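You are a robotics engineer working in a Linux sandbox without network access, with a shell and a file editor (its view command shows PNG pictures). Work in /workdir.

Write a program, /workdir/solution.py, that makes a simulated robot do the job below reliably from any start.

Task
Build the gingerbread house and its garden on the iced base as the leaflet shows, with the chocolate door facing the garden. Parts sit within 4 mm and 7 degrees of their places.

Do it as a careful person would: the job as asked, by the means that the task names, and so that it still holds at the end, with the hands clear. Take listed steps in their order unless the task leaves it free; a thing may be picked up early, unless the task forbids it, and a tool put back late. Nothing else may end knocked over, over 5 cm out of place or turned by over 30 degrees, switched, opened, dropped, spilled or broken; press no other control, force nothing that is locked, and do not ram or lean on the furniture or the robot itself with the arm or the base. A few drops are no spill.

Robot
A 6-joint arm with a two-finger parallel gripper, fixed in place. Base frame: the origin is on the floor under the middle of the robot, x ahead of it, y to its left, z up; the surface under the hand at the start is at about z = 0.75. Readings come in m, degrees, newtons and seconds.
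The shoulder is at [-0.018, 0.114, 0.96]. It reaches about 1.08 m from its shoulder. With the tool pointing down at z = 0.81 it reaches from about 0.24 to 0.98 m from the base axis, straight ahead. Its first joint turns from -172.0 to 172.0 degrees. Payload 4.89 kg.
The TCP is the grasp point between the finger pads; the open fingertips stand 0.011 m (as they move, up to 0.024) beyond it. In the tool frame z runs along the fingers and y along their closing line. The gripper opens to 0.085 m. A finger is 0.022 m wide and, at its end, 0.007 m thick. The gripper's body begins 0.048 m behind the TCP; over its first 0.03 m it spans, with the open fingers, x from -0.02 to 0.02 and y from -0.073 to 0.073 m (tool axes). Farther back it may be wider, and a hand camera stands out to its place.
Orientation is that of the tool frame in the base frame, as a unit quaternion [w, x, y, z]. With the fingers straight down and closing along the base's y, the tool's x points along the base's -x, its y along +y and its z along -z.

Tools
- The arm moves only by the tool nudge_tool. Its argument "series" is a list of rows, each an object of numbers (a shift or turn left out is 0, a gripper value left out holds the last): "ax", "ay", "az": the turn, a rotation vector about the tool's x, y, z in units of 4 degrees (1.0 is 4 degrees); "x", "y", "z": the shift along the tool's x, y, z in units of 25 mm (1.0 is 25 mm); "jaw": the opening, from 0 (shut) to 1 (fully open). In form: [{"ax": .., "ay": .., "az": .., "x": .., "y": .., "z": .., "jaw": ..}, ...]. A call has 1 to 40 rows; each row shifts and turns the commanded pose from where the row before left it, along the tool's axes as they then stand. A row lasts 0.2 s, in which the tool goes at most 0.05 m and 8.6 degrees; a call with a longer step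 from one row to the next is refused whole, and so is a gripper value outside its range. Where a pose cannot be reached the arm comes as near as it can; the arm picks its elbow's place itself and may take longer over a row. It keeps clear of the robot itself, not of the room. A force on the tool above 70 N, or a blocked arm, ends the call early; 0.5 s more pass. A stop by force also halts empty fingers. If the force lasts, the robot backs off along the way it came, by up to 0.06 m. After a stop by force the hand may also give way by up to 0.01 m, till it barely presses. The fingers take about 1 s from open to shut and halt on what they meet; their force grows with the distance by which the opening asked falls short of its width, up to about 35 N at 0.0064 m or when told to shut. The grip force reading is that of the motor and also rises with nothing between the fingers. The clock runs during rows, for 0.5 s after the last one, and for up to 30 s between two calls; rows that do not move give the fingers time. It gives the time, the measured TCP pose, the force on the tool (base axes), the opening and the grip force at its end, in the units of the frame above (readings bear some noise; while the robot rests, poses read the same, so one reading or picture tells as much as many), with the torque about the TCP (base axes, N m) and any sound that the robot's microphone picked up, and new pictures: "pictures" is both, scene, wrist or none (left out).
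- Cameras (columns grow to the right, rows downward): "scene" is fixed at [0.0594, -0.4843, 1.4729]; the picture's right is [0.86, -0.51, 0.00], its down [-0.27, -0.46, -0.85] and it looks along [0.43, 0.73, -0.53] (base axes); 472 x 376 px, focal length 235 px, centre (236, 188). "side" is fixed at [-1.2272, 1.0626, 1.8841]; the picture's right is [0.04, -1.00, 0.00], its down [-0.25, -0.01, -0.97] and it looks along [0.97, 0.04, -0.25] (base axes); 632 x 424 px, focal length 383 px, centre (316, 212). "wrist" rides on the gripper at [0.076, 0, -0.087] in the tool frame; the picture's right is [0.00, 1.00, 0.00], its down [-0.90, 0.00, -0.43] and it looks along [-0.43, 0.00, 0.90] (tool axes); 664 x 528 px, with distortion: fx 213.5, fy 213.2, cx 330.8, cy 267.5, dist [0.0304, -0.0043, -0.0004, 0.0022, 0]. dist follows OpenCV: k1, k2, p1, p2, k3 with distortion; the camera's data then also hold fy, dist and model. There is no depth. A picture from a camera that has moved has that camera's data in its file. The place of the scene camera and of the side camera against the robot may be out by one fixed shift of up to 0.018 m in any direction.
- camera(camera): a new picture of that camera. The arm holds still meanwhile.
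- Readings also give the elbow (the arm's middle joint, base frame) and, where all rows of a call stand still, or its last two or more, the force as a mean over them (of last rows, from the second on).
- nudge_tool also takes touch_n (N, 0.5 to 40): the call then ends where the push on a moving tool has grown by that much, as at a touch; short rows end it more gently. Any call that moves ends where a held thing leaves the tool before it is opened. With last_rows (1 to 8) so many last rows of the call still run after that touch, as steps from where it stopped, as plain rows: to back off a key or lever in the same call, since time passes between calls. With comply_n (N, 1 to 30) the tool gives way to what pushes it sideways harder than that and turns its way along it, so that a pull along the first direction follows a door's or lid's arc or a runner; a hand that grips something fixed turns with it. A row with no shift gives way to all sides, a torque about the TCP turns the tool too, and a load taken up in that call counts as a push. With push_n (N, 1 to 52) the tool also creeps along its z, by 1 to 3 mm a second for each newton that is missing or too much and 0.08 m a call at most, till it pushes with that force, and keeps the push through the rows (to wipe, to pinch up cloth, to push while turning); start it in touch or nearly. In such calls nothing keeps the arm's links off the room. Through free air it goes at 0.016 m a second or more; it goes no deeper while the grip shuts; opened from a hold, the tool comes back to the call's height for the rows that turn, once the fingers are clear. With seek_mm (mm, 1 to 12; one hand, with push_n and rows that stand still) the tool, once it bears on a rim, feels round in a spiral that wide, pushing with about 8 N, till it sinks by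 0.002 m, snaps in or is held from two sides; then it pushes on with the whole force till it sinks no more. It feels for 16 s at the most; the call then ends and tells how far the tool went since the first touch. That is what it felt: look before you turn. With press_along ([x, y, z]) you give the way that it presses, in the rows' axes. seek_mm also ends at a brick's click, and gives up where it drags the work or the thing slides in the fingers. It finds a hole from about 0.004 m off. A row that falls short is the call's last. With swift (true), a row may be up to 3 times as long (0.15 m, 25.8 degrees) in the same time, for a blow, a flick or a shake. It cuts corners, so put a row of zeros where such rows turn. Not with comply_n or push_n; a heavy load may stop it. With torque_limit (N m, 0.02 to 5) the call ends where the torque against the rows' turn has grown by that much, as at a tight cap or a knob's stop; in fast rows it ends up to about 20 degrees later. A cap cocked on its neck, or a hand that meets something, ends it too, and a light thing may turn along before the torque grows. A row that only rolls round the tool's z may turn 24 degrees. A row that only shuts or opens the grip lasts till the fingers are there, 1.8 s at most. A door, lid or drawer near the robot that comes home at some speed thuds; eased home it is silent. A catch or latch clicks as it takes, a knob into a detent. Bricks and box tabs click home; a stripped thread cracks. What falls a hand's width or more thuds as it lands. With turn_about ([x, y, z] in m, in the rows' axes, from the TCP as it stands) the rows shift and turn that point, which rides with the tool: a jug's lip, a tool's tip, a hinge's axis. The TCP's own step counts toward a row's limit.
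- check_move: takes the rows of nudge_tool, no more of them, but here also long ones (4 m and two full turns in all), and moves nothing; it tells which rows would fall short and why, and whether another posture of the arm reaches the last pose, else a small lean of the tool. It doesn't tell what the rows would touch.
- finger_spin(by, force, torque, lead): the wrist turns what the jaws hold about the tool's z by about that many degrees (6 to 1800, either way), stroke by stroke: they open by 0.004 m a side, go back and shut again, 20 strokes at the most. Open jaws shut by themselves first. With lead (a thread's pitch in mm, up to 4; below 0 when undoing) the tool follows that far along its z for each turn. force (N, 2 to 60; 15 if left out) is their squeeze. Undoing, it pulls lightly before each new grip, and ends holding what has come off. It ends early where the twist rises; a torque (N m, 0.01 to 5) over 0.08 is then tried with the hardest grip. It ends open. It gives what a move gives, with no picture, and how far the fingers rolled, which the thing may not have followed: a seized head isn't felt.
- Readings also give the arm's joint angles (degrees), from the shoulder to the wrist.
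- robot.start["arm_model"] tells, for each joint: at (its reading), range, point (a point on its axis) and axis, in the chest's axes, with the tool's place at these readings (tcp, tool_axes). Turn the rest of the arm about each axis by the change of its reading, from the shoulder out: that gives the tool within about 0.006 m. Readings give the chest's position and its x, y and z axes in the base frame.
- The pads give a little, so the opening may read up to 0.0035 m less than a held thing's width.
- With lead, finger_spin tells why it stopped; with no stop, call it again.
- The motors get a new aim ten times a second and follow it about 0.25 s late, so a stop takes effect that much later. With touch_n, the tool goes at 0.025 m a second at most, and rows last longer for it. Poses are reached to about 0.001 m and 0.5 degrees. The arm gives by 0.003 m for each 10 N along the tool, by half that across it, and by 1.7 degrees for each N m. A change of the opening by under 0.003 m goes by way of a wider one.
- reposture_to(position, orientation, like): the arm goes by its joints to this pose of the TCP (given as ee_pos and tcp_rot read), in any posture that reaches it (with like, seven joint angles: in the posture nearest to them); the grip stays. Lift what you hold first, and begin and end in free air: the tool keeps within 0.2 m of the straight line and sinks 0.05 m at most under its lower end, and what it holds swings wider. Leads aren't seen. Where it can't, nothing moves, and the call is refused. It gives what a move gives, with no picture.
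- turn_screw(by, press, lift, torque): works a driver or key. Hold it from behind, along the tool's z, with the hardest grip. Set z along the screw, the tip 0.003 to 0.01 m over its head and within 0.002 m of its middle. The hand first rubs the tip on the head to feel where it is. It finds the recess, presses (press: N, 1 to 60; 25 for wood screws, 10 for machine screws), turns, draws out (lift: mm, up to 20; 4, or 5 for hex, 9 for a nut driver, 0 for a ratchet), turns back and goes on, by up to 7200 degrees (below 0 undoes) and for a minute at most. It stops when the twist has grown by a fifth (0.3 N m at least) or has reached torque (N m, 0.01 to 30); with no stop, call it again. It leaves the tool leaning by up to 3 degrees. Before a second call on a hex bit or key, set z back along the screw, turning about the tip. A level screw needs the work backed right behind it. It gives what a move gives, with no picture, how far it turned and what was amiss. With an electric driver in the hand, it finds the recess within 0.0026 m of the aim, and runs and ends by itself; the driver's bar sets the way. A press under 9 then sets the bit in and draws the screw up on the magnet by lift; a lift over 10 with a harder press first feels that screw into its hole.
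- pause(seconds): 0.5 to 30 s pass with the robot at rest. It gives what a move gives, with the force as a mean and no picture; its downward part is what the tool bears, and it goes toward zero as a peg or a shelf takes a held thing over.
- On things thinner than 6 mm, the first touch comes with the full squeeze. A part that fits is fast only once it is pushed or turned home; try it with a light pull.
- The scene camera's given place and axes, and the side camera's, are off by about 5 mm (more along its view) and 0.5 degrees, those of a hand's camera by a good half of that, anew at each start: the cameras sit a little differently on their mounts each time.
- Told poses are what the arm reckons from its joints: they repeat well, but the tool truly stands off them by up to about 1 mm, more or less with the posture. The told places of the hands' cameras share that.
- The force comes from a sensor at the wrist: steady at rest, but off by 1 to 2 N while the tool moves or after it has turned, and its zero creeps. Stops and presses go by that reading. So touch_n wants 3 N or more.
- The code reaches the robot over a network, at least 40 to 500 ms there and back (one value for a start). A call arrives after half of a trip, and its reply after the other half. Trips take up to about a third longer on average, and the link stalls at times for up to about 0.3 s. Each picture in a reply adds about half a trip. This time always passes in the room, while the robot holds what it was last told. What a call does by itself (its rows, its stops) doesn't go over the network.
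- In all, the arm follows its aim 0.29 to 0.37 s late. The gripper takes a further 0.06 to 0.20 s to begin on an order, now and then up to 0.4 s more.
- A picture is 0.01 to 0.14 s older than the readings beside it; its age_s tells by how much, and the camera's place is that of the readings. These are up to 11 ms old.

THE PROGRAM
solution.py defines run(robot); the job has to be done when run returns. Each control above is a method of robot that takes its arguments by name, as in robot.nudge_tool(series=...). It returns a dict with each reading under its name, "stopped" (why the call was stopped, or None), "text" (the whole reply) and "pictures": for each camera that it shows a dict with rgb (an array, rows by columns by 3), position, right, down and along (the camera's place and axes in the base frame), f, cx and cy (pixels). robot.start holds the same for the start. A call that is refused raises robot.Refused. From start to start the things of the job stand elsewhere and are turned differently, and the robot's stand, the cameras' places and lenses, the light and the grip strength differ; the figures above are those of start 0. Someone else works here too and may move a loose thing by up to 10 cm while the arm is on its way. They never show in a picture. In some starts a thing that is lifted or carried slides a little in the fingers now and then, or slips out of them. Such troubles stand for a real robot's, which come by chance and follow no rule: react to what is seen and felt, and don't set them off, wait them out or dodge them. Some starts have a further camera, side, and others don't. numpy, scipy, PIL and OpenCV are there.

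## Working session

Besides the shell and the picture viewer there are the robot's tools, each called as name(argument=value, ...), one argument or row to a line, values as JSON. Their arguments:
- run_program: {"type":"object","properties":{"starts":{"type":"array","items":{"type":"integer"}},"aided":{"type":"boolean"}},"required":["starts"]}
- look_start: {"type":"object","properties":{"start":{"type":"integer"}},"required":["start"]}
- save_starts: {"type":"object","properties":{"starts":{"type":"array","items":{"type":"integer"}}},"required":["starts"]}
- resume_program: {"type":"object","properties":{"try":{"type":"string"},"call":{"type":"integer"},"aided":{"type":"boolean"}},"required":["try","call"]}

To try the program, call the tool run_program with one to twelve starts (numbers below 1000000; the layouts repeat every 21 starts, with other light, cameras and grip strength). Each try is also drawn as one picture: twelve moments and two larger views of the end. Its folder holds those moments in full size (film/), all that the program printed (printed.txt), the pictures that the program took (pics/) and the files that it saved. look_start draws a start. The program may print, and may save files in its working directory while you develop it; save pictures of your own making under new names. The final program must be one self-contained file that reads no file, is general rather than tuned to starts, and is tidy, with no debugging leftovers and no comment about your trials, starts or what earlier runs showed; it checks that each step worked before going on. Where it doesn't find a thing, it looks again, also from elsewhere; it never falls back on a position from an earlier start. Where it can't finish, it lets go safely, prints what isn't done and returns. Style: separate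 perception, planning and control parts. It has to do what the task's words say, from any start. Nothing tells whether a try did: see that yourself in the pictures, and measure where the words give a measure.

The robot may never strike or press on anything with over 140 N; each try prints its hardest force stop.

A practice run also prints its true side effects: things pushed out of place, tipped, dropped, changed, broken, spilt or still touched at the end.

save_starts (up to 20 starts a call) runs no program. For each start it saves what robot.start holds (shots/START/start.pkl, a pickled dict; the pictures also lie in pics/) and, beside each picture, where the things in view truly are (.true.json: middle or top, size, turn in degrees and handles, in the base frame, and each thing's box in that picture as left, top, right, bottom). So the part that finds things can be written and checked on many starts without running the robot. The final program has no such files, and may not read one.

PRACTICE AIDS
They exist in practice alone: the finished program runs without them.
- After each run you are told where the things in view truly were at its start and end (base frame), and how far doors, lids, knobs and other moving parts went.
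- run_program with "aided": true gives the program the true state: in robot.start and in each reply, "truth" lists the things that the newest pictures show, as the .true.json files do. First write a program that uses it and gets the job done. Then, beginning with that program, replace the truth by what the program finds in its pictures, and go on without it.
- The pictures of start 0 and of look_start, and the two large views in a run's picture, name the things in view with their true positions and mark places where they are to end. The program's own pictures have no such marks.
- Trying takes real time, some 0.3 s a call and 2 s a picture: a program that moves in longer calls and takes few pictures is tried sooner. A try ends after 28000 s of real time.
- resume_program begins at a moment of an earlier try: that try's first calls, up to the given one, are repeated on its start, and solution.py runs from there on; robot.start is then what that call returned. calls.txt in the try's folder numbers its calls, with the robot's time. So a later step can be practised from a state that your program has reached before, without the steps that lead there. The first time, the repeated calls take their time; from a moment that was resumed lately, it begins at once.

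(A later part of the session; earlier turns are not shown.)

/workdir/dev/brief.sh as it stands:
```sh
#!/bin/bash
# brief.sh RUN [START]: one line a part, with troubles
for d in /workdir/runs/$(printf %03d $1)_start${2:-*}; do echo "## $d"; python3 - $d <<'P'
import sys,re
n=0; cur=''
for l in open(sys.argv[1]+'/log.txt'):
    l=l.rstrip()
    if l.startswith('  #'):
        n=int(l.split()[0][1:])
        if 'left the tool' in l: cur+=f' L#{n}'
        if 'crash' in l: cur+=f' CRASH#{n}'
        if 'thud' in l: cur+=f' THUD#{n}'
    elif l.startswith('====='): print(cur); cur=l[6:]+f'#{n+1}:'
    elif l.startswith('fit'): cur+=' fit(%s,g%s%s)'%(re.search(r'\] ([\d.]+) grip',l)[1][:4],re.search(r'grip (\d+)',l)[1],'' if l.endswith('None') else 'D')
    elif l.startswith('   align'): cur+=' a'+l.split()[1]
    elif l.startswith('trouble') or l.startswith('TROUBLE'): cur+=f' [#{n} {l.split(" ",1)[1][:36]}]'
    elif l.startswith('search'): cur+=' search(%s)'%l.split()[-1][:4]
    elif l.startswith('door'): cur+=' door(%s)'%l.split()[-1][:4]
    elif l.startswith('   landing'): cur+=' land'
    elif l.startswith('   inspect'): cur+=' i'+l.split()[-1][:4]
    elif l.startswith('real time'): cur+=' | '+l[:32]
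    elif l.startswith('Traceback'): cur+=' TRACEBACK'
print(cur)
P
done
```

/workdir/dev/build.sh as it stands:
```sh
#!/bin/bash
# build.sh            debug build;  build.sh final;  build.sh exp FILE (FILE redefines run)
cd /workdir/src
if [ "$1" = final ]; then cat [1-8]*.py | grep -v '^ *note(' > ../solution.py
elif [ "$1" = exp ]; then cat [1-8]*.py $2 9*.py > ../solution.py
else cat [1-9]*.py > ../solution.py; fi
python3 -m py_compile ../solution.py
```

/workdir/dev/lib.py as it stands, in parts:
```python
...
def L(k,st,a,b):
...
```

```bash
cd /workdir; ls runs | awk -F_ '{print $1}' | uniq -c | tr '\n' ' '; echo; for k in 24 25 26 27 28 29 30 31 32; do dev/brief.sh $k 2>/dev/null | grep -E '^##|L#|THUD|slipped' | sed 's/fit([^)]*)//g; s/ a[0-9]*//g' | cut -c1-210; done | head -70; cat dev/ev_pop2.py | head -30
```

```text
      1 002       1 003       1 004       1 005       1 006       1 007       1 008       3 009       1 010       4 011       2 012       1 013       1 014       2 015       1 016       1 017       1 018       2 019       6 020       2 021       2 022       3 023       3 024       6 025       3 026       3 027       3 028       3 029       6 030       3 031       6 032       6 033 
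## /workdir/runs/024_start100
wall#12:  [#19 dropped] search(0.90)    [#72 the fingers did not get hold of it]  [#73 it is not where it was] search(0.89)  [#83 the fingers did not get hold of it]  L#89 [#89 it slipped out of the fingers] se
## /workdir/runs/024_start103
## /workdir/runs/024_start104
gable#155: door(0.99)  [#163 dropped] search(0.89)  L#177 [#177 it slipped out of the fingers] search(0.85)  [#197 there is no way there] [#197 there is no way there] [#197 there is no way there] [#197 there is
## /workdir/runs/025_start106
wall#28:  [#43 it slid in the fingers]  [#65 it slid in the fingers]  L#79 [#80 it slipped out of the fingers] search(0.72)  [#111 it slid in the fingers]  [#133 it slid in the fingers]  [#162 it slid in the fi
## /workdir/runs/025_start107
cake pop#149:  [#153 the fingers did not get hold of it]  [#158 the fingers did not get hold of it]   L#163  L#198 i0.16 i0.24 search(0.0) search(0.0) search(1.0) [#215 there is no room to grip it] | real time 
## /workdir/runs/025_start108
wall#118:  L#124 [#125 it slipped out of the fingers] search(0.96)   L#165 [#167 the fingers did not get hold of it]  [#173 the fingers did not get hold of it]  [#180 the fingers did not get hold of it]  [#188 
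## /workdir/runs/025_start109
cake pop#166:  L#183 [#194 it is not seen in the fingerss it ] [#197gain: it is not seen in the fingers] search(0.0) search(0.67) [#207 there is no room to grip it] | real time 846.845 cpu 66.065 3.1
## /workdir/runs/025_start110
wall#12:  L#18 [#19 it slipped out of the fingers] search(0.94)  L#30 [#44 the fingers did not get hold of it]   [#57 the fingers did not get hold of it]  [#73 the fingers did not get hold of it]  L#77 [#82 the
## /workdir/runs/025_start111
cake pop#154:  L#167 [#216 the fingers did not get hold of it]   i0.31 i0.87
cake pop#310:  L#316 [#339 the fingers did not get hold of it]  [#382 the fingers did not get hold of it]  [#394 the fingers did not get hold of it]  [#455 it is not seen in the fingerss it ] [#457gain: it is n
## /workdir/runs/026_start106
## /workdir/runs/026_start108
## /workdir/runs/026_start110
## /workdir/runs/027_start106
## /workdir/runs/027_start108
## /workdir/runs/027_start110
## /workdir/runs/028_start107
cake pop#96:  L#99 i0.60
## /workdir/runs/028_start109
## /workdir/runs/028_start111
## /workdir/runs/029_start106
wall#12:  [#29 it has slipped in the fingers] land  i0.97
cake pop#343:  L#346 i0.91
## /workdir/runs/029_start108
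## /workdir/runs/029_start110
cake pop#238:  L#241 i0.77
## /workdir/runs/030_start112
cake pop#253:  [#282 it has slipped in the fingers] land   L#296 L#297 i0.00 i0.0 search(0.78) [#319 there is no room to grip it] | real time 1232.487 cpu 69.008 3.
## /workdir/runs/030_start113
cake pop#254:   L#278 [#278 it has slipped in the fingers] [#278gain: it is gone] search(0.0) search(0.95)  [#313 it has slipped in the fingers] land   L#327 [#329 it has slipped in the fingers]  i0.62 search(0
## /workdir/runs/030_start114
cake pop#264:  L#267 [#279 it has slipped in the fingers] land  [#288 it is not where it was] search(0.92)  [#297 the fingers did not get hold of it]  [#303 the fingers did not get hold of it]  [#309 the finger
## /workdir/runs/030_start115
cake pop#247:  L#252 [#253 it has slipped in the fingers] land  [#262 it is not where it was] search(0.0) search(0.0) search(0.96)  i0.93
cake pop#290:  L#302  L#310 i0.81
## /workdir/runs/030_start116
cake pop#242:   L#259 [#269 it has slipped in the fingers] land  [#277 it is not where it was] search(0.66) [#281 there is no room to grip it] | real time 1031.908 cpu 68.57 3.1
## /workdir/runs/030_start117
wall#12:  [#38 it has slipped in the fingers] land  i0.97
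gable#93: door(1.07)  [#111 it has slipped in the fingers] land  i0.61
tree#233:  [#257 it has slipped in the fingers] land  i0.84
cake pop#309:  L#312 [#315 it has slipped in the fingers] land  [#323 it is not where it was] search(0.91)  i0.87
cake pop#344:  L#350  i0.72
fence#413:  [#439 it has slipped in the fingers] land  [#472 it has slipped in the fingers] land  i0.90
## /workdir/runs/031_start114
## /workdir/runs/031_start115
## /workdir/runs/031_start116
## /workdir/runs/032_start112
cake pop#296:   L#326 L#330 i0.67
## /workdir/runs/032_start114
cake pop#257:   L#287 i0.98
## /workdir/runs/032_start116
## /workdir/runs/032_start118
wall#14:  [#19 it has slipped in the fingers]  [#42 it has slipped in the fingers] land  [#76 it has slipped in the fingers] land  [#102 it has slipped in the fingers] land  [#115 it has slipped in the fingers]
cake pop#422:  [#447 it has slipped in the fingers] land   i0.71
## /workdir/runs/032_start119
wall#35:  [#41 it has slipped in the fingers] land   [#70 it has slipped in the fingers] land  i0.86
gable#133:  [#138 it has slipped in the fingers]  [#157 it has slipped in the fingers] land   i0.94
cake pop#329:  [#352 it has slipped in the fingers] land   [#382 it has slipped in the fingers] land  [#413 it has slipped in the fingers] land  [#421 it is not where it was] search(0.98)  [#454 it has slipped 
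## /workdir/runs/032_start120
from lib import *
cs=pickle.load(open('pops.pkl','rb')); SH=[k.shape for k in KINDS]+[BASE,FIXTURES]; R={}
rows={'1':[],'m':[]}
for c in cs[int(sys.argv[1])::2]:
    r=R.setdefault(c['d'],None) or Run(c['d']); R={c['d']:r}
    others=[(SH[i],p) for i,p in c['others']]
    shots=[r.shot(n) for n in c['ns'][:3]]; true=shift(*c['ball'])@turn(z=bearing(c['way']))@turn(y=-c['tilt'])
    for tag in '1m'[:1+(len(shots)>1)]:
        pose,s=confirm(shots[-1],POP,shift(.002,-.002)@true@turn(x=20),others) if 0 else confirm(shots[-1],POP,shift(.002,-.002)@true,others) if tag=='1' else locate_part(shots,POP,c['rough'][0],others)
        e=(np.linalg.norm(pose[:3,3]-c['ball'])*1000,abs(wrap(bearing(-pose[:3,2])-bearing(c['way']))),abs(angle_between(pose[:3,2],[0,0,1])-c['tilt']),s)
        rows[tag].append(e)
        if e[0]>2.5 or e[1]>5 or e[2]>8 or s<0.65: print(c['d'][-12:],c['ns'][:3],tag,(c['ball']*1000).round(),c['tilt'],np.array(e))
for k,v in rows.items(): print(k,len(v),*np.percentile(v,[10,50,90],axis=0))
```

```bash
cd /workdir/dev; export OMP_NUM_THREADS=1 OPENBLAS_NUM_THREADS=1; time (python3 ev_pop2.py 0 > /tmp/p0.txt 2>&1 & python3 ev_pop2.py 1 > /tmp/p1.txt 2>&1; wait); tail -n 14 /tmp/p0.txt /tmp/p1.txt | cut -c1-170; cat ev_held.py
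```

```text
==> /tmp/p0.txt <==
025_start111 [217, 279] m [ 102.00 -150.00   -7.00] 79 [ 4.42  0.47  0.00  0.83]
031_start116 [28, 29] m [ -14.00 -154.00   -6.00] 78 [ 8.60  0.71  1.00  0.92]
1 44 [ 0.10  0.38  0.00  0.81] [ 0.34  1.50  0.00  0.96] [ 0.64  3.25  1.00  1.00]
m 33 [ 0.15  0.52  0.00  0.86] [ 0.37  1.51  0.00  0.97] [ 0.60  2.69  1.00  1.00]

==> /tmp/p1.txt <==
029_start108 [211, 215] m [196.00 132.00  -6.00] 70 [ 0.49  2.67  9.00  0.95]
030_start112 [12, 13, 235] 1 [183.00 109.00  -6.00] 79 [   1.75  165.37    0.00    0.89]
030_start114 [10, 11, 163] m [ 132.00 -176.00   -6.00] 79 [ 3.07  4.61  0.00  0.75]
030_start116 [242, 246] m [ -12.00 -153.00   -5.00] 78 [ 2.87  2.25  1.00  0.97]
1 44 [ 0.11  0.38  0.00  0.76] [ 0.49  2.08  0.00  0.93] [ 0.95  3.69  1.00  1.00]
m 38 [ 0.19  0.57  0.00  0.88] [ 0.44  1.89  0.00  0.95] [ 0.81  2.71  3.00  1.00]
from lib import *
import lib; lib.note=lambda *a:0
for a in sys.argv[1:]:
    k,st=map(int,a.split('/')); r=Run(k,st)
    for i,n0,held0,ns in holds_of(r):
        if i not in (9,10): continue
        held=held0; out=[]
        for n in ns[:14]:
            sh=r.shot(n)
            if sh.tool[2,3]>0.09 or r.calls[n]['width']>0.024: break
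            h,s=follow_pop([(BASE,np.eye(4)),(FIXTURES,np.eye(4))],sh,held)
            out.append('%s%.0f/%.0f'%('*'*(h is not held),s*10,np.linalg.norm(true_move(r,n,i,h)))); held=h
            if s<0.3: break
        print(a,n0,' '.join(out))
real	1m47.925s
user	3m15.772s
sys	0m1.673s
```

```bash
cd /workdir/dev; export OMP_NUM_THREADS=1 OPENBLAS_NUM_THREADS=1; sed 's/^for a in sys.argv/lib.HELD_POP=POP\nfor a in sys.argv/' ev_held.py > ev_held_b.py; time (python3 ev_held.py 32/119 32/118 32/112 32/120 > /tmp/p0.txt 2>&1 & python3 ev_held_b.py 32/119 32/118 32/112 32/120 > /tmp/p1.txt 2>&1; wait); cat /tmp/p0.txt; echo; cat /tmp/p1.txt
```

```text
32/119 336 8/2 *8/2 9/3 7/3 8/3 *7/2 8/2 *7/1 8/1
32/119 369 *9/1 7/1 *9/0 9/1 8/1 *8/1 *8/1 *8/1 *8/1
32/119 397 *8/1 8/2 *8/1 8/1 8/1 *7/1 *8/2 *9/2 9/2
32/119 431 *10/1 9/1 *9/1 9/1 8/1 8/1 8/1 *8/1 8/1 *7/0 8/1
32/119 471 *9/1 9/1 8/1 *9/1 8/1 8/1 *8/1 8/1 *7/1 7/1 *7/1 *8/1
32/119 508 *9/1 9/1 *7/1 *9/1 8/1 8/1 8/1 *8/1 8/1 7/1 8/0
32/119 538 *10/0 10/1 8/1 8/1 8/1 8/0 8/1
32/118 429 *9/2 8/2
32/118 464 *9/1 9/1 9/1
32/118 484 8/3 *8/2 8/2 8/2 8/2
32/118 509 *10/1 9/0 10/1 8/1 7/1 8/1 8/0 8/0 8/2
32/112 278 *9/1 10/1 9/0 8/1 *9/1 8/1 9/1 *9/1
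32/112 311 *9/3 8/3 *8/2 8/2 8/2
32/112 329 *8/2 9/1 9/1 8/1 7/1 7/1 7/0 7/0
32/120 253 *8/1 *9/0 8/1 *9/1 9/1 8/1 8/1 8/1 9/1
32/120 278 *9/2 9/1 9/1 8/1
32/120 301 8/1 *9/1 *9/1 8/1 8/1 8/1 *8/1

32/119 336 8/2 *8/2 8/3 *8/3 8/3 *7/2 8/2 *8/1 8/0
32/119 369 *8/1 7/1 *8/0 8/1 9/1 *8/1 *8/1 *8/1 *8/1
32/119 397 *8/1 7/2 *8/1 8/1 8/1 *8/1 *8/2 *9/2 9/2
32/119 431 *9/1 9/1 7/1 *8/1 8/1 8/1 8/1 *8/0 8/1 *7/0 7/1
32/119 471 *9/1 9/1 *9/1 8/1 8/1 8/1 *8/1 8/1 *7/1 8/0 *8/1 *8/0
32/119 508 *9/1 9/1 *7/0 *9/1 7/1 8/1 8/1 *8/1 8/1 8/1 *8/0
32/119 538 *9/0 9/1 8/1 *8/1 9/1 8/1 8/0
32/118 429 *8/2 7/2
32/118 464 *8/1 8/1 8/1
32/118 484 8/3 *8/2 7/2 7/2 7/2
32/118 509 *9/2 9/1 9/1 8/1 6/1 8/1 8/0 *8/0 *8/1
32/112 278 *9/1 9/1 8/0 *8/1 9/1 8/1 8/1 *8/1
32/112 311 *9/3 9/3 *8/4 8/4 8/4
32/112 329 *8/2 *8/1 8/1 *8/1 7/1 7/1 7/0 6/0
32/120 253 *8/1 *9/0 9/1 8/1 8/1 8/1 8/1 *9/1 8/1
32/120 278 *9/2 *9/1 9/1 8/1
32/120 301 *9/1 *9/1 *9/1 8/1 8/1 7/1 *8/1
real	2m25.039s
user	4m37.448s
sys	0m0.505s
```

```bash
cd /workdir; dev/build.sh; cp -r src dev/src_034
```

```text
(no output)
```

run_program(
  starts=[205,206,207,208,209,210],
)

```text
start 205: the program ran to its end; ended at 1046 s after 365 calls; force stops 0; side effects: none; picture: runs/034_start205/film.png
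truly, at the start (base frame, m): gingerbread wall middle [0.516, 0.495, 0.794], turned -135.0 degrees; door gable middle [0.448, 0.563, 0.808], turned -135.0 degrees; roof panel middle [0.389, 0.389, 0.772], turned 135.0 degrees; biscuit tree middle [0.771, 0.24, 0.799], turned -135.0 degrees; cake pop middle [0.67, 0.181, 0.766], turned 6.0 degrees; gingerbread wall middle [0.484, 0.527, 0.794], turned -135.0 degrees; plain gable middle [0.414, 0.598, 0.808], turned -135.0 degrees; roof panel middle [0.301, 0.477, 0.772], turned 135.0 degrees; biscuit tree middle [0.803, 0.209, 0.799], turned -135.0 degrees; cake pop middle [0.563, 0.125, 0.765], turned 79.0 degrees; candy stick middle [0.689, 0.06, 0.77], turned 45.0 degrees
truly, at the end (base frame, m): gingerbread wall middle [0.663, 0.327, 0.801], turned -135.0 degrees; door gable middle [0.602, 0.326, 0.826], turned -45.0 degrees; roof panel middle [0.665, 0.324, 0.859], turned 135.0 degrees; biscuit tree middle [0.508, 0.354, 0.806], turned 134.0 degrees; biscuit fence middle [0.488, 0.3, 0.787], turned 135.0 degrees; cake pop middle [0.538, 0.313, 0.796], turned 159.0 degrees; gingerbread wall middle [0.603, 0.387, 0.801], turned -135.0 degrees; plain gable middle [0.663, 0.388, 0.826], turned 135.0 degrees; roof panel middle [0.6, 0.389, 0.859], turned 135.0 degrees; biscuit tree middle [0.63, 0.233, 0.806], turned -45.0 degrees; biscuit fence middle [0.576, 0.212, 0.787], turned -45.0 degrees; cake pop middle [0.589, 0.262, 0.796], turned 55.0 degrees; candy stick middle [0.632, 0.356, 0.884], turned -45.0 degrees; iced base middle [0.605, 0.329, 0.767], turned -45.0 degrees; grey pastry board middle [0.59, 0.315, 0.761], turned -45.0 degrees; gingerbread leaflet middle [0.802, 0.577, 0.883], turned -48.0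 degrees
The house and its garden are built.

start 206: the program ran to its end; ended at 940 s after 360 calls; force stops 0; side effects: house gable0 broken; house tree0 broken; picture: runs/034_start206/film.png
truly, at the start (base frame, m): gingerbread wall middle [0.587, 0.424, 0.794], turned -135.0 degrees; door gable middle [0.519, 0.492, 0.808], turned -135.0 degrees; roof panel middle [0.46, 0.318, 0.772], turned 135.0 degrees; biscuit tree middle [0.841, 0.17, 0.799], turned -135.0 degrees; biscuit fence middle [0.909, 0.103, 0.78], turned -135.0 degrees; cake pop middle [0.746, 0.098, 0.766], turned 112.0 degrees; gingerbread wall middle [0.555, 0.456, 0.794], turned -135.0 degrees; plain gable middle [0.484, 0.527, 0.808], turned -135.0 degrees; roof panel middle [0.371, 0.407, 0.772], turned 135.0 degrees; biscuit tree middle [0.873, 0.138, 0.799], turned -135.0 degrees; biscuit fence middle [0.94, 0.071, 0.78], turned -135.0 degrees; cake pop middle [0.838, 0.025, 0.791], turned 135.0 degrees; candy stick middle [0.76, -0.011, 0.77], turned 45.0 degrees; iced base middle [0.675, 0.258, 0.767], turned -45.0 degrees; grey pastry board middle [0.661, 0.244, 0.761], turned -45.0 degrees
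truly, at the end (base frame, m): gingerbread wall middle [0.734, 0.256, 0.801], turned -135.0 degrees; door gable middle [0.671, 0.255, 0.826], turned -45.0 degrees; roof panel middle [0.736, 0.253, 0.858], turned 135.0 degrees; biscuit tree middle [-14.107, 2.086, -59.959], turned 135.0 degrees; biscuit fence middle [0.909, 0.103, 0.78], turned -135.0 degrees; cake pop middle [0.746, 0.098, 0.766], turned 112.0 degrees; gingerbread wall middle [0.673, 0.317, 0.801], turned -135.0 degrees; plain gable middle [0.734, 0.317, 0.826], turned 135.0 degrees; roof panel middle [0.671, 0.319, 0.858], turned 135.0 degrees; biscuit tree middle [0.701, 0.162, 0.806], turned -45.0 degrees; biscuit fence middle [0.94, 0.071, 0.78], turned -135.0 degrees; cake pop middle [0.916, 0.062, 0.785], turned 90.0 degrees; candy stick middle [0.703, 0.286, 0.883], turned -45.0 degrees; iced base middle [0.675, 0.258, 0.767], turned -45.0 degrees; grey pastry board middle [0.661, 0.244, 0.761], turned -45.0 degrees
Stopped because there is no room to grip it.  Not in place: cake pop, cake pop, fence, fence.

start 207: the program ran to its end; ended at 970 s after 394 calls; force stops 0; side effects: none; picture: runs/034_start207/film.png
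truly, at the start (base frame, m): gingerbread wall middle [0.375, 0.424, 0.794], turned -135.0 degrees; door gable middle [0.307, 0.493, 0.808], turned -135.0 degrees; roof panel middle [0.247, 0.318, 0.772], turned 135.0 degrees; biscuit tree middle [0.629, 0.17, 0.799], turned -135.0 degrees; biscuit fence middle [0.697, 0.103, 0.78], turned -135.0 degrees; cake pop middle [0.42, 0.056, 0.765], turned 131.0 degrees; gingerbread wall middle [0.343, 0.456, 0.794], turned -135.0 degrees; plain gable middle [0.272, 0.527, 0.808], turned -135.0 degrees; roof panel middle [0.159, 0.407, 0.772], turned 135.0 degrees; biscuit tree middle [0.661, 0.138, 0.799], turned -135.0 degrees; biscuit fence middle [0.728, 0.071, 0.78], turned -135.0 degrees; cake pop middle [0.662, 0.213, 0.766], turned -138.0 degrees; candy stick middle [0.548, -0.011, 0.77], turned 45.0 degrees; gingerbread leaflet middle [0.663, 0.488, 0.883], turned -46.0 degrees; iced base middle [0.463, 0.258, 0.767], turned -45.0 degrees; grey pastry board middle [0.449, 0.244, 0.761], turned -45.0 degrees
truly, at the end (base frame, m): gingerbread wall middle [0.522, 0.256, 0.801], turned -135.0 degrees; door gable middle [0.46, 0.255, 0.826], turned -45.0 degrees; roof panel middle [0.524, 0.254, 0.859], turned 135.0 degrees; biscuit tree middle [0.367, 0.283, 0.806], turned 135.0 degrees; biscuit fence middle [0.347, 0.229, 0.787], turned 135.0 degrees; cake pop middle [0.447, 0.191, 0.796], turned -170.0 degrees; gingerbread wall middle [0.461, 0.316, 0.801], turned -135.0 degrees; plain gable middle [0.521, 0.317, 0.826], turned 135.0 degrees; roof panel middle [0.458, 0.319, 0.859], turned 135.0 degrees; biscuit tree middle [0.489, 0.162, 0.806], turned -45.0 degrees; biscuit fence middle [0.434, 0.141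, 0.787], turned -45.0 degrees; cake pop middle [0.397, 0.242, 0.796], turned 177.0 degrees; candy stick middle [0.491, 0.286, 0.884], turned -45.0 degrees; iced base middle [0.463, 0.258, 0.767], turned -45.0 degrees; grey pastry board middle [0.449, 0.244, 0.761], turned -45.0 degrees; gingerbread leaflet middle [0.663, 0.488, 0.883], turned -46.0 degrees
The house and its garden are built.

start 208: the program ran to its end; ended at 999 s after 358 calls; force stops 0; side effects: none; picture: runs/034_start208/film.png
truly, at the start (base frame, m): gingerbread wall middle [0.445, 0.424, 0.794], turned -135.0 degrees; door gable middle [0.377, 0.493, 0.808], turned -135.0 degrees; roof panel middle [0.318, 0.318, 0.772], turned 135.0 degrees; biscuit tree middle [0.7, 0.17, 0.799], turned -135.0 degrees; biscuit fence middle [0.767, 0.103, 0.78], turned -135.0 degrees; cake pop middle [0.594, 0.088, 0.766], turned -123.0 degrees; gingerbread wall middle [0.414, 0.456, 0.794], turned -135.0 degrees; plain gable middle [0.343, 0.527, 0.808], turned -135.0 degrees; roof panel middle [0.23, 0.407, 0.772], turned 135.0 degrees; biscuit tree middle [0.732, 0.138, 0.799], turned -135.0 degrees; biscuit fence middle [0.799, 0.071, 0.78], turned -135.0 degrees; cake pop middle [0.537, 0.018, 0.766], turned -174.0 degrees; candy stick middle [0.619, -0.011, 0.77], turned 45.0 degrees; iced base middle [0.534, 0.258, 0.767], turned -45.0 degrees; grey pastry board middle [0.52, 0.244, 0.761], turned -45.0 degrees
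truly, at the end (base frame, m): gingerbread wall middle [0.593, 0.256, 0.801], turned -135.0 degrees; door gable middle [0.531, 0.255, 0.826], turned -45.0 degrees; roof panel middle [0.595, 0.254, 0.859], turned 136.0 degrees; biscuit tree middle [0.438, 0.284, 0.806], turned 135.0 degrees; biscuit fence middle [0.417, 0.229, 0.787], turned 135.0 degrees; cake pop middle [0.467, 0.242, 0.796], turned 141.0 degrees; gingerbread wall middle [0.532, 0.317, 0.801], turned -135.0 degrees; plain gable middle [0.592, 0.317, 0.826], turned 135.0 degrees; roof panel middle [0.529, 0.318, 0.859], turned 136.0 degrees; biscuit tree middle [0.559, 0.163, 0.806], turned -45.0 degrees; biscuit fence middle [0.505, 0.142, 0.787], turned -45.0 degrees; cake pop middle [0.518, 0.192, 0.796], turned 124.0 degrees; candy stick middle [0.562, 0.286, 0.884], turned -44.0 degrees; iced base middle [0.534, 0.258, 0.767], turned -45.0 degrees; grey pastry board middle [0.52, 0.244, 0.761], turned -45.0 degrees; gingerbread leaflet middle [0.741, 0.473, 0.883], turned -37.0 degrees
The house and its garden are built.

start 209: the program ran to its end; ended at 1064 s after 385 calls; force stops 0; side effects: none; picture: runs/034_start209/film.png
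truly, at the start (base frame, m): gingerbread wall middle [0.339, 0.46, 0.794], turned -135.0 degrees; door gable middle [0.271, 0.528, 0.808], turned -135.0 degrees; roof panel middle [0.212, 0.354, 0.772], turned 135.0 degrees; biscuit tree middle [0.594, 0.205, 0.799], turned -135.0 degrees; biscuit fence middle [0.661, 0.138, 0.78], turned -135.0 degrees; cake pop middle [0.523, 0.118, 0.766], turned 165.0 degrees; gingerbread wall middle [0.308, 0.491, 0.794], turned -135.0 degrees; plain gable middle [0.237, 0.562, 0.808], turned -135.0 degrees; roof panel middle [0.124, 0.442, 0.772], turned 135.0 degrees; biscuit tree middle [0.626, 0.173, 0.799], turned -135.0 degrees; biscuit fence middle [0.693, 0.106, 0.78], turned -135.0 degrees; cake pop middle [0.351, 0.103, 0.763], turned 87.0 degrees; candy stick middle [0.513, 0.025, 0.77], turned 45.0 degrees; gingerbread leaflet middle [0.595, 0.547, 0.883], turned -50.0 degrees; iced base middle [0.428, 0.293, 0.767], turned -45.0 degrees; grey pastry board middle [0.414, 0.279, 0.761], turned -45.0 degrees
truly, at the end (base frame, m): gingerbread wall middle [0.486, 0.291, 0.801], turned -135.0 degrees; door gable middle [0.425, 0.29, 0.826], turned -45.0 degrees; roof panel middle [0.488, 0.289, 0.859], turned 135.0 degrees; biscuit tree middle [0.332, 0.319, 0.806], turned 135.0 degrees; biscuit fence middle [0.311, 0.265, 0.787], turned 135.0 degrees; cake pop middle [0.362, 0.278, 0.796], turned 159.0 degrees; gingerbread wall middle [0.425, 0.352, 0.801], turned -135.0 degrees; plain gable middle [0.486, 0.352, 0.826], turned 135.0 degrees; roof panel middle [0.423, 0.354, 0.859], turned 135.0 degrees; biscuit tree middle [0.453, 0.197, 0.806], turned -45.0 degrees; biscuit fence middle [0.399, 0.176,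 0.787], turned -45.0 degrees; cake pop middle [0.412, 0.227, 0.796], turned 129.0 degrees; candy stick middle [0.455, 0.321, 0.884], turned -45.0 degrees; iced base middle [0.428, 0.293, 0.767], turned -45.0 degrees; grey pastry board middle [0.414, 0.279, 0.761], turned -45.0 degrees; gingerbread leaflet middle [0.595, 0.547, 0.883], turned -50.0 degrees
The house and its garden are built.

start 210: the program ran to its end; ended at 1113 s after 426 calls; force stops 0; side effects: none; picture: runs/034_start210/film.png
truly, at the start (base frame, m): gingerbread wall middle [0.481, 0.389, 0.794], turned -135.0 degrees; door gable middle [0.413, 0.457, 0.808], turned -135.0 degrees; roof panel middle [0.354, 0.283, 0.772], turned 135.0 degrees; biscuit tree middle [0.735, 0.134, 0.799], turned -135.0 degrees; biscuit fence middle [0.803, 0.067, 0.78], turned -135.0 degrees; cake pop middle [0.686, 0.091, 0.766], turned -84.0 degrees; gingerbread wall middle [0.449, 0.421, 0.794], turned -135.0 degrees; plain gable middle [0.378, 0.491, 0.808], turned -135.0 degrees; roof panel middle [0.265, 0.371, 0.772], turned 135.0 degrees; biscuit tree middle [0.767, 0.103, 0.799], turned -135.0 degrees; biscuit fence middle [0.834, 0.035, 0.78], turned -135.0 degrees; cake pop middle [0.732, -0.011, 0.791], turned 135.0 degrees; candy stick middle [0.654, -0.046, 0.77], turned 45.0 degrees; gingerbread leaflet middle [0.763, 0.476, 0.883], turned -41.0 degrees; iced base middle [0.569, 0.223, 0.767], turned -45.0 degrees; grey pastry board middle [0.555, 0.209, 0.761], turned -45.0 degrees
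truly, at the end (base frame, m): gingerbread wall middle [0.628, 0.22, 0.801], turned -135.0 degrees; door gable middle [0.566, 0.219, 0.826], turned -45.0 degrees; roof panel middle [0.63, 0.218, 0.859], turned 135.0 degrees; biscuit tree middle [0.473, 0.248, 0.806], turned 135.0 degrees; biscuit fence middle [0.452, 0.194, 0.787], turned 135.0 degrees; cake pop middle [0.501, 0.207, 0.796], turned 142.0 degrees; gingerbread wall middle [0.567, 0.281, 0.801], turned -135.0 degrees; plain gable middle [0.627, 0.281, 0.826], turned 135.0 degrees; roof panel middle [0.564, 0.283, 0.859], turned 135.0 degrees; biscuit tree middle [0.594, 0.126, 0.806], turned -45.0 degrees; biscuit fence middle [0.54, 0.105, 0.787], turned 135.0 degrees; cake pop middle [0.553, 0.156, 0.796], turned 150.0 degrees; candy stick middle [0.596, 0.249, 0.884], turned 135.0 degrees; iced base middle [0.569, 0.222, 0.767], turned -45.0 degrees; grey pastry board middle [0.555, 0.209, 0.761], turned -45.0 degrees; gingerbread leaflet middle [0.763, 0.476, 0.883], turned -41.0 degrees
The house and its garden are built.
```

```bash
cd /workdir; dev/brief.sh 34 206 | cut -c1-700; grep -n -E 'crack|crash|snap|sound|heard' runs/034_start206/log.txt | cut -c1-250 | head; for s in 205 207 208 209 210; do dev/brief.sh 34 $s | grep -E '\[|real' | cut -c1-400; done
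```

```text
## /workdir/runs/034_start206
 search(0.93) search(0.95)
wall#14: fit(0.95,g0) a10 i0.79
wall#46: fit(0.92,g8) a10 i0.94
gable#73: door(1.01) fit(0.97,g1) [#90 the fingers did not get hold of it] fit(0.74,g3) [#107 it has slipped in the fingers] land fit(0.73,g0) fit(0.65,g0) fit(0.68,g0) fit(0.90,g0) a0 i0.62
gable#140: fit(1.0,g0) a2 i0.91
roof panel#173: fit(0.98,g2) a3 i0.99
roof panel#194: fit(1.0,g2) a1 i0.96
candy stick#211: fit(0.77,g1) a7 i0.86
tree#234: fit(0.89,g0) a1 i0.86
tree#260: fit(0.80,g0) [#277 it has slipped in the fingers] land fit(0.81,g0) a3 i0.93
cake pop#305: fit(1.0,g6) a2 a2 a5 CRASH#336 a3 [#345 it has slipped in the fingers] land fit(0.0,g7) [#354 it is not where it was] search(0.94) [#359 there is no room to grip it] | real time 1469.613 cpu 121.577 3
509:  #336 t838.9 n7 [-38.93 -57.13  47.09] h75 l20 F[0.2, 0.1, 0.8] w0.0221 g0.0 PIC touch_n=5 heard: crash
review#362: i0.94 i0.98 i0.81 i0.96 i0.92 i0.93 i0.95 i0.94 i0.92 | real time 1568.571 cpu 107.597 3
review#391: i0.96 i0.97 i0.89 i0.97 i0.96 i0.92 i0.93 i0.94 i0.93 | real time 1480.515 cpu 118.875 3
review#355: i0.94 i0.96 i0.87 i0.96 i0.96 i0.95 i0.96 i0.95 i0.91 | real time 1488.992 cpu 93.652 3.
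review#382: i0.95 i0.97 i0.91 i0.90 i0.96 i0.96 i0.98 i0.93 i0.98 | real time 1636.688 cpu 126.502 3
wall#14: fit(0.97,g0) a1 [#37 it has slipped in the fingers] land fit(0.94,g0) a1 [#57 it has slipped in the fingers] land fit(0.96,g0) a0 i0.88
fence#360: fit(0.86,g0) a3 [#390 it has slipped in the fingers] land fit(0.88,g1) a2 i0.86
review#423: i0.95 i0.96 i0.88 i0.99 i0.93 i0.93 i0.98 i0.94 i0.92 | real time 1846.962 cpu 130.962 3
```

```bash
cd /workdir/dev; cat > /tmp/t.py <<'E'
from lib import *
L(34,206,73,140)
E
python3 - < /tmp/t.py | cut -c1-170
```

```text
 #73 n12 [-344.8 20.7 118.4] h90 l35 F[-0.6, 0.6, -1.2] w0.0399 g0.1 
door 1.0187182
 #74 n10 [-274.3 54.5 120.3] h90 l0 F[-0.3, 0.1, -0.4] w0.0151 g0.0 
fit gable [-274.85 55.56 -18.00 0.00 0.00 -90.03] [-0.56 0.15 0.00 0.00 0.00 -0.03] 0.978 grip 1 0.0
 #75 n3 [-274.5 55.7 113.1] h90 l0 F[-0.1, -0.3, 0.1] w0.0151 g0.0 
 #76 n12 [-275.2 55.4 65.5] h90 l0 F[-0.1, 0.2, 0.2] w0.0151 g0.1 T4 
 #77 n1 [-275.2 55.5 65.5] h90 l0 F[0.3, 0.0, 0.1] w0.0061 g27.1 
 #78 n2 [-275.2 55.5 65.5] h90 l0 F[-0.1, 0.3, 0.2] w0.0057 g36.7 
 #79 n2 [-275.2 55.5 65.5] h90 l0 F[0.1, 0.2, 0.0] w0.0061 g0.1 
 #80 n2 [-275.5 56.4 65.6] h90 l0 F[-0.1, -0.2, 0.1] w0.0061 g0.2 
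 #81 n2 [-275.5 56.4 65.7] h90 l0 F[0.5, 0.1, 0.0] w0.0057 g3.7 
 #82 n2 [-275.5 56.4 65.6] h90 l0 F[0.3, 0.1, -0.4] w0.0061 g0.1 
 #83 n2 [-275.5 56.4 65.6] h90 l0 F[0.2, 0.1, -0.3] w0.0057 g0.5 
 #84 n2 [-275.5 56.4 65.6] h90 l0 F[0.2, -0.1, -0.4] w0.0061 g0.1 
 #85 n2 [-275.5 56.4 65.6] h90 l0 F[0.1, -0.1, -0.4] w0.0061 g0.1 
 #86 n2 [-275.5 56.4 65.6] h90 l0 F[0.4, -0.1, -0.5] w0.0061 g0.1 
 #87 n2 [-275.5 56.4 65.6] h90 l0 F[0.2, 0.1, -0.3] w0.0061 g0.1 
 #88 n2 [-275.5 56.4 65.6] h90 l0 F[0.2, -0.1, -0.4] w0.0061 g0.0 
 #89 n1 [-275.5 56.4 65.6] h90 l0 F[0.1, 0.0, -0.5] w0.0151 g0.0 
 #90 n7 [-274.5 55.9 120.2] h90 l0 F[-0.2, -0.1, -0.9] w0.0151 g0.0 
trouble: the fingers did not get hold of it
 #91 n12 [ -0.5 -20.0 191.1] h90 l10 F[-0.1, 0.1, 0.6] w0.0399 g0.1 
 #92 n12 [-275.0 55.5 127.8] h90 l0 F[0.4, -0.2, -0.1] w0.0199 g0.1 
fit gable [-274.25 54.37 -18.00 0.00 0.00 -89.92] [ 1.19 0.60 0.00 -0.00 0.00 0.10] 0.746 grip 3 0.0
 #93 n3 [-274.4 54.9 121.8] h90 l0 F[-0.1, 0.1, 0.1] w0.0199 g0.0 
 #94 n12 [-273.6 53.8 73.4] h90 l0 F[-0.3, 0.0, -0.1] w0.0199 g0.2 T4 
 #95 n1 [-273.6 53.8 73.5] h90 l0 F[0.1, 0.1, 0.1] w0.0057 g5.4 
 #96 c [-273.6 53.8 73.5] h90 l0 F[0.1, 0.1, 0.1] w0.0057 g5.4 taken 
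 #97 n5 [-274.5 54.3 87.3] h90 l0 F[0.2, 0.2, -1.6] w0.0057 g5.5 
 #98 n6 [-254.3 48.8 89.7] h96 l0 F[-0.4, -0.1, -0.3] w0.0057 g5.7 T5 
 follow 0.68 [ 0.01 -0.00 -0.06 0.00 0.00 -0.00] 0.68
 follow 0.68 [ 0.18 0.00 -0.03 0.00 -0.13 -0.00] 0.69
 #99 n6 [-229.2 36.0 90.1] h105 l0 F[0.2, -0.1, -0.5] w0.0057 g5.9 T5 
 follow 0.56 [ 0.00 0.00 0.09 0.00 -0.00 0.00] 0.58
 follow 0.56 [ 0.06 -0.00 0.05 0.00 -0.09 0.00] 0.59
 #100 n5 [-209.3 25.3 89.7] h111 l0 F[-0.2, -0.3, -0.2] w0.0057 g5.6 T5 
 follow 0.58 [-0.00 0.00 0.05 -0.00 -0.00 0.00] 0.58
 follow 0.58 [-1.31 -0.00 0.15 -0.00 0.97 0.00] 0.56
 #101 n6 [-182.8 8.6 89.9] h120 l0 F[-0.4, -0.2, -1.1] w0.0057 g5.7 T5 
 follow 0.55 [ 0.01 0.00 0.04 0.00 0.00 -0.00] 0.55
 follow 0.55 [-0.06 -0.00 0.09 0.00 -0.02 0.00] 0.56
 #102 n5 [-162.7 -4.1 96.6] h126 l0 F[-0.6, -0.3, -0.5] w0.0057 g4.8 T5 
 follow 0.59 [ 0.00 -0.00 -0.04 0.00 0.00 -0.00] 0.59
 follow 0.59 [ 0.07 -0.00 -0.02 0.00 -0.06 -0.00] 0.58
 #103 n5 [-143.8 -15.9 97.2] h133 l0 F[-0.2, -0.1, -0.6] w0.0057 g5.1 T5 
 follow 0.5 [ 0.01 0.00 0.04 0.00 -0.00 -0.00] 0.5
 follow 0.5 [ 0.31 -0.00 -0.01 0.00 -0.30 -0.00] 0.49
 #104 n6 [-117.3 -28.3 96.8] h141 l0 F[-0.2, 0.2, -0.4] w0.0057 g5.3 T5 
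 follow 0.46 [ 0.02 0.00 -0.06 0.00 -0.00 -0.00] 0.46
 follow 0.46 [ 0.11 0.00 -0.03 -0.00 -0.07 0.00] 0.46
 #105 n6 [-91.1 -37.3 96.9] h150 l0 F[-0.1, 0.0, -0.3] w0.0057 g5.2 T5 
 follow 0.51 [-0.00 -0.00 -0.16 -0.00 0.00 -0.00] 0.5
 follow 0.51 [-0.25 0.00 0.09 -0.00 0.17 0.00] 0.52
 #106 n6 [-71.8 -39.5 108.3] h156 l0 F[0.3, -0.9, -1.0] w0.0057 g5.4 T5 
 follow 0.51 [ 0.01 0.00 0.01 0.00 0.00 -0.00] 0.5
 follow 0.51 [-0.30 -0.00 0.20 -0.00 0.10 0.00] 0.55
 #107 n6 [-58.1 -38.1 134.4] h160 l0 F[0.1, -0.2, -0.4] w0.0057 g5.1 T5 
 follow 0.39 [ 0.01 -0.00 -0.08 0.00 -0.00 -0.00] 0.39
 follow 0.39 [ 0.86 0.00 -0.66 0.00 -0.45 -0.00] 0.43
trouble: it has slipped in the fingers
 landing [-30.00 -50.00 0.80 0.00 0.00 -19.54]
 #108 n10 [-29.9 -50.1 117.1] h160 l0 F[-0.2, -0.1, 0.0] w0.0057 g5.5 T8 
 #109 n3 [-29.9 -50.1 117.1] h160 l0 F[0.1, 0.0, -0.7] w0.0057 g5.5 T5 
 #110 n18 [-29.5 -49.7 90.9] h160 l0 F[0.3, -0.6, 0.1] w0.0057 g5.9 T3 STOP 16: the force on the tool changed by as much 
 #111 n1 [-29.6 -49.8 91.0] h160 l0 F[0.2, -0.3, 0.2] w0.0107 g0.1 
 #112 n1 [-29.5 -49.9 91.0] h160 l0 F[0.2, -0.2, 0.0] w0.0147 g0.0 
 #113 n7 [-29.7 -50.2 146.3] h160 l1 F[0.2, -0.3, -0.8] w0.0147 g0.1 
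 #114 n16 [ -0.4 -20.5 190.7] h90 l10 F[1.5, 0.8, -0.5] w0.0399 g0.1 
 #115 n22 [-30.3 -49.9 138.9] h-19 l0 F[3.5, 3.1, -0.4] w0.0199 g0.0 
fit gable [-19.58 -55.54 0.00 0.00 -0.00 -19.99] [11.67 -1.73 -0.80 0.00 0.00 -0.45] 0.737 grip 0 0.
 #116 n5 [-19.3 -55.3 137.8] h-20 l0 F[3.2, 3.0, -0.6] w0.0199 g0.0 
fit gable [ -9.99 -59.09 0.00 0.00 -0.00 -20.71] [10.23 -0.06 -0.00 -0.00 -0.00 -0.72] 0.652 grip 0 
 #117 n5 [ -9.7 -59.4 139.0] h-20 l0 F[3.2, 3.5, -0.7] w0.0199 g0.1 
fit gable [-30.24 -49.30 0.00 0.00 0.00 -19.61] [-22.40 2.00 0.00 -0.00 0.00 1.10] 0.68 grip 0 0.02 
 #118 n5 [-30.1 -48.3 137.8] h-20 l0 F[3.2, 2.7, -0.5] w0.0147 g0.0 
fit gable [-30.77 -50.55 0.00 0.00 -0.00 -19.87] [-0.08 -1.35 -0.00 0.00 -0.00 -0.26] 0.901 grip 0 0
 #119 n3 [-31.2 -51.4 131.9] h-20 l0 F[3.4, 2.8, -0.2] w0.0147 g0.1 
 #120 n12 [-30.6 -50.1 82.4] h-20 l0 F[-0.1, -0.2, 0.1] w0.0147 g0.0 T4 
 #121 n1 [-30.6 -50.1 82.4] h-20 l0 F[-0.1, -0.5, 0.1] w0.0061 g0.0 
 #122 n2 [-30.7 -50.2 82.3] h-20 l0 F[-0.1, -0.2, -0.1] w0.0061 g0.0 
 #123 n2 [-30.6 -50.1 82.3] h-20 l0 F[-0.1, 0.0, -0.1] w0.0061 g0.2 
 #124 n2 [-30.7 -50.2 82.3] h-20 l0 F[-0.2, -0.1, -0.2] w0.0061 g0.1 
 #125 n2 [-30.6 -50.1 82.3] h-20 l0 F[-0.6, 0.1, -0.4] w0.0057 g4.8 
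 #126 p [-30.6 -50.1 82.3] h-20 l0 F[-0.1, -0.1, -0.4] w0.0057 g4.7 seconds=0.5 
 #127 p [-30.6 -50.1 82.3] h-20 l0 F[-0.1, -0.2, -0.1] w0.0057 g4.2 seconds=0.5 
 #128 p [-30.6 -50.1 82.3] h-20 l0 F[0.3, 0.0, -0.3] w0.0057 g4.9 seconds=0.5 
 #129 c [-30.6 -50.1 82.3] h-20 l0 F[-0.6, 0.1, -0.4] w0.0057 g4.8 taken 
 #130 n5 [-30.6 -50.2 97.5] h-20 l0 F[0.2, -0.1, -1.4] w0.0057 g4.6 
 follow 0.62 [-0.00 -0.00 -0.08 -0.00 0.00 0.00] 0.62
 follow 0.62 [-0.06 -0.00 -0.01 -0.00 0.05 0.00] 0.61
 #131 n7 [-25.8 -41.7 152.6] h-16 l0 F[-0.7, 0.0, -0.3] w0.0057 g4.6 T5 
 follow 0.61 [-0.00 -0.00 0.01 0.00 -0.00 0.00] 0.61
 follow 0.61 [-0.05 0.00 0.13 -0.00 -0.01 0.00] 0.61
 #132 n7 [-10.4 -20.4 151.9] h-7 l0 F[-0.5, -0.5, -0.8] w0.0057 g4.5 T5 
 follow 0.6 [ 0.00 0.00 0.01 0.00 -0.00 -0.00] 0.61
 follow 0.6 [ 0.02 0.00 -0.00 -0.00 -0.02 -0.00] 0.61
 #133 n7 [ 0.0 -2.4 149.7] h-0 l0 F[0.1, -0.7, -0.5] w0.0057 g4.5 T5 
 follow 0.66 [-0.00 0.00 0.09 0.00 0.00 0.00] 0.67
 follow 0.66 [-0.00 0.00 0.10 -0.00 0.02 0.00] 0.67
 #134 n4 [ 0.0 -2.9 146.5] h-0 l0 F[0.2, -0.4, -0.2] w0.0057 g4.5 
 #135 n7 [ -0.3 -3.1 139.6] h-0 l0 F[-0.2, 0.1, -0.5] w0.0057 g4.6 T5 
 follow 0.64 [-0.00 -0.00 -0.02 -0.00 -0.00 0.00] 0.64
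 follow 0.64 [-0.05 -0.00 0.08 0.00 -0.03 0.00] 0.65
 seated [-0.59 -0.28 57.36 -0.25 0.16 -0.08] [-0.59 -0.34 57.24 -0.59 -0.22 57.47] True
 #136 n22 [-0.1 -2.7 82.0] h-0 l0 F[0.0, -0.2, 2.5] w0.0057 g5.0 T5 
 follow 0.62 [ 0.01 0.00 0.09 0.00 -0.00 -0.00] 0.62
 follow 0.62 [ 0.01 -0.00 0.03 0.00 -0.13 0.00] 0.63
 seated [-0.38 0.18 -0.25 -0.23 0.15 -0.06] [-0.38 0.14 -0.36 -0.38 0.22 -0.13] True
 #137 n1 [-0.2 -2.7 81.9] h-0 l0 F[0.1, -0.1, 0.0] w0.0107 g0.0 
 #138 n1 [-0.1 -2.8 82.0] h-0 l0 F[0.0, -0.1, 0.1] w0.0147 g0.0 
 #139 n7 [ -0.2 -4.0 136.4] h-0 l0 F[-0.2, -0.3, -0.6] w0.0147 g0.0 
 inspect gable [ 0.45 -0.11 0.05 0.24 -0.22 0.50] 0.625
===== gable
 #140 n21 [-324.7 55.4 120.5] h90 l0 F[-2.2, -2.0, 0.2] w0.0199 g0.1 
fit gable [-324.82 55.55 -18.00 0.00 -0.00 89.95] [ 0.55 -0.18 0.00 -0.00 -0.00 -0.05] 1.0 grip 0 0.
```

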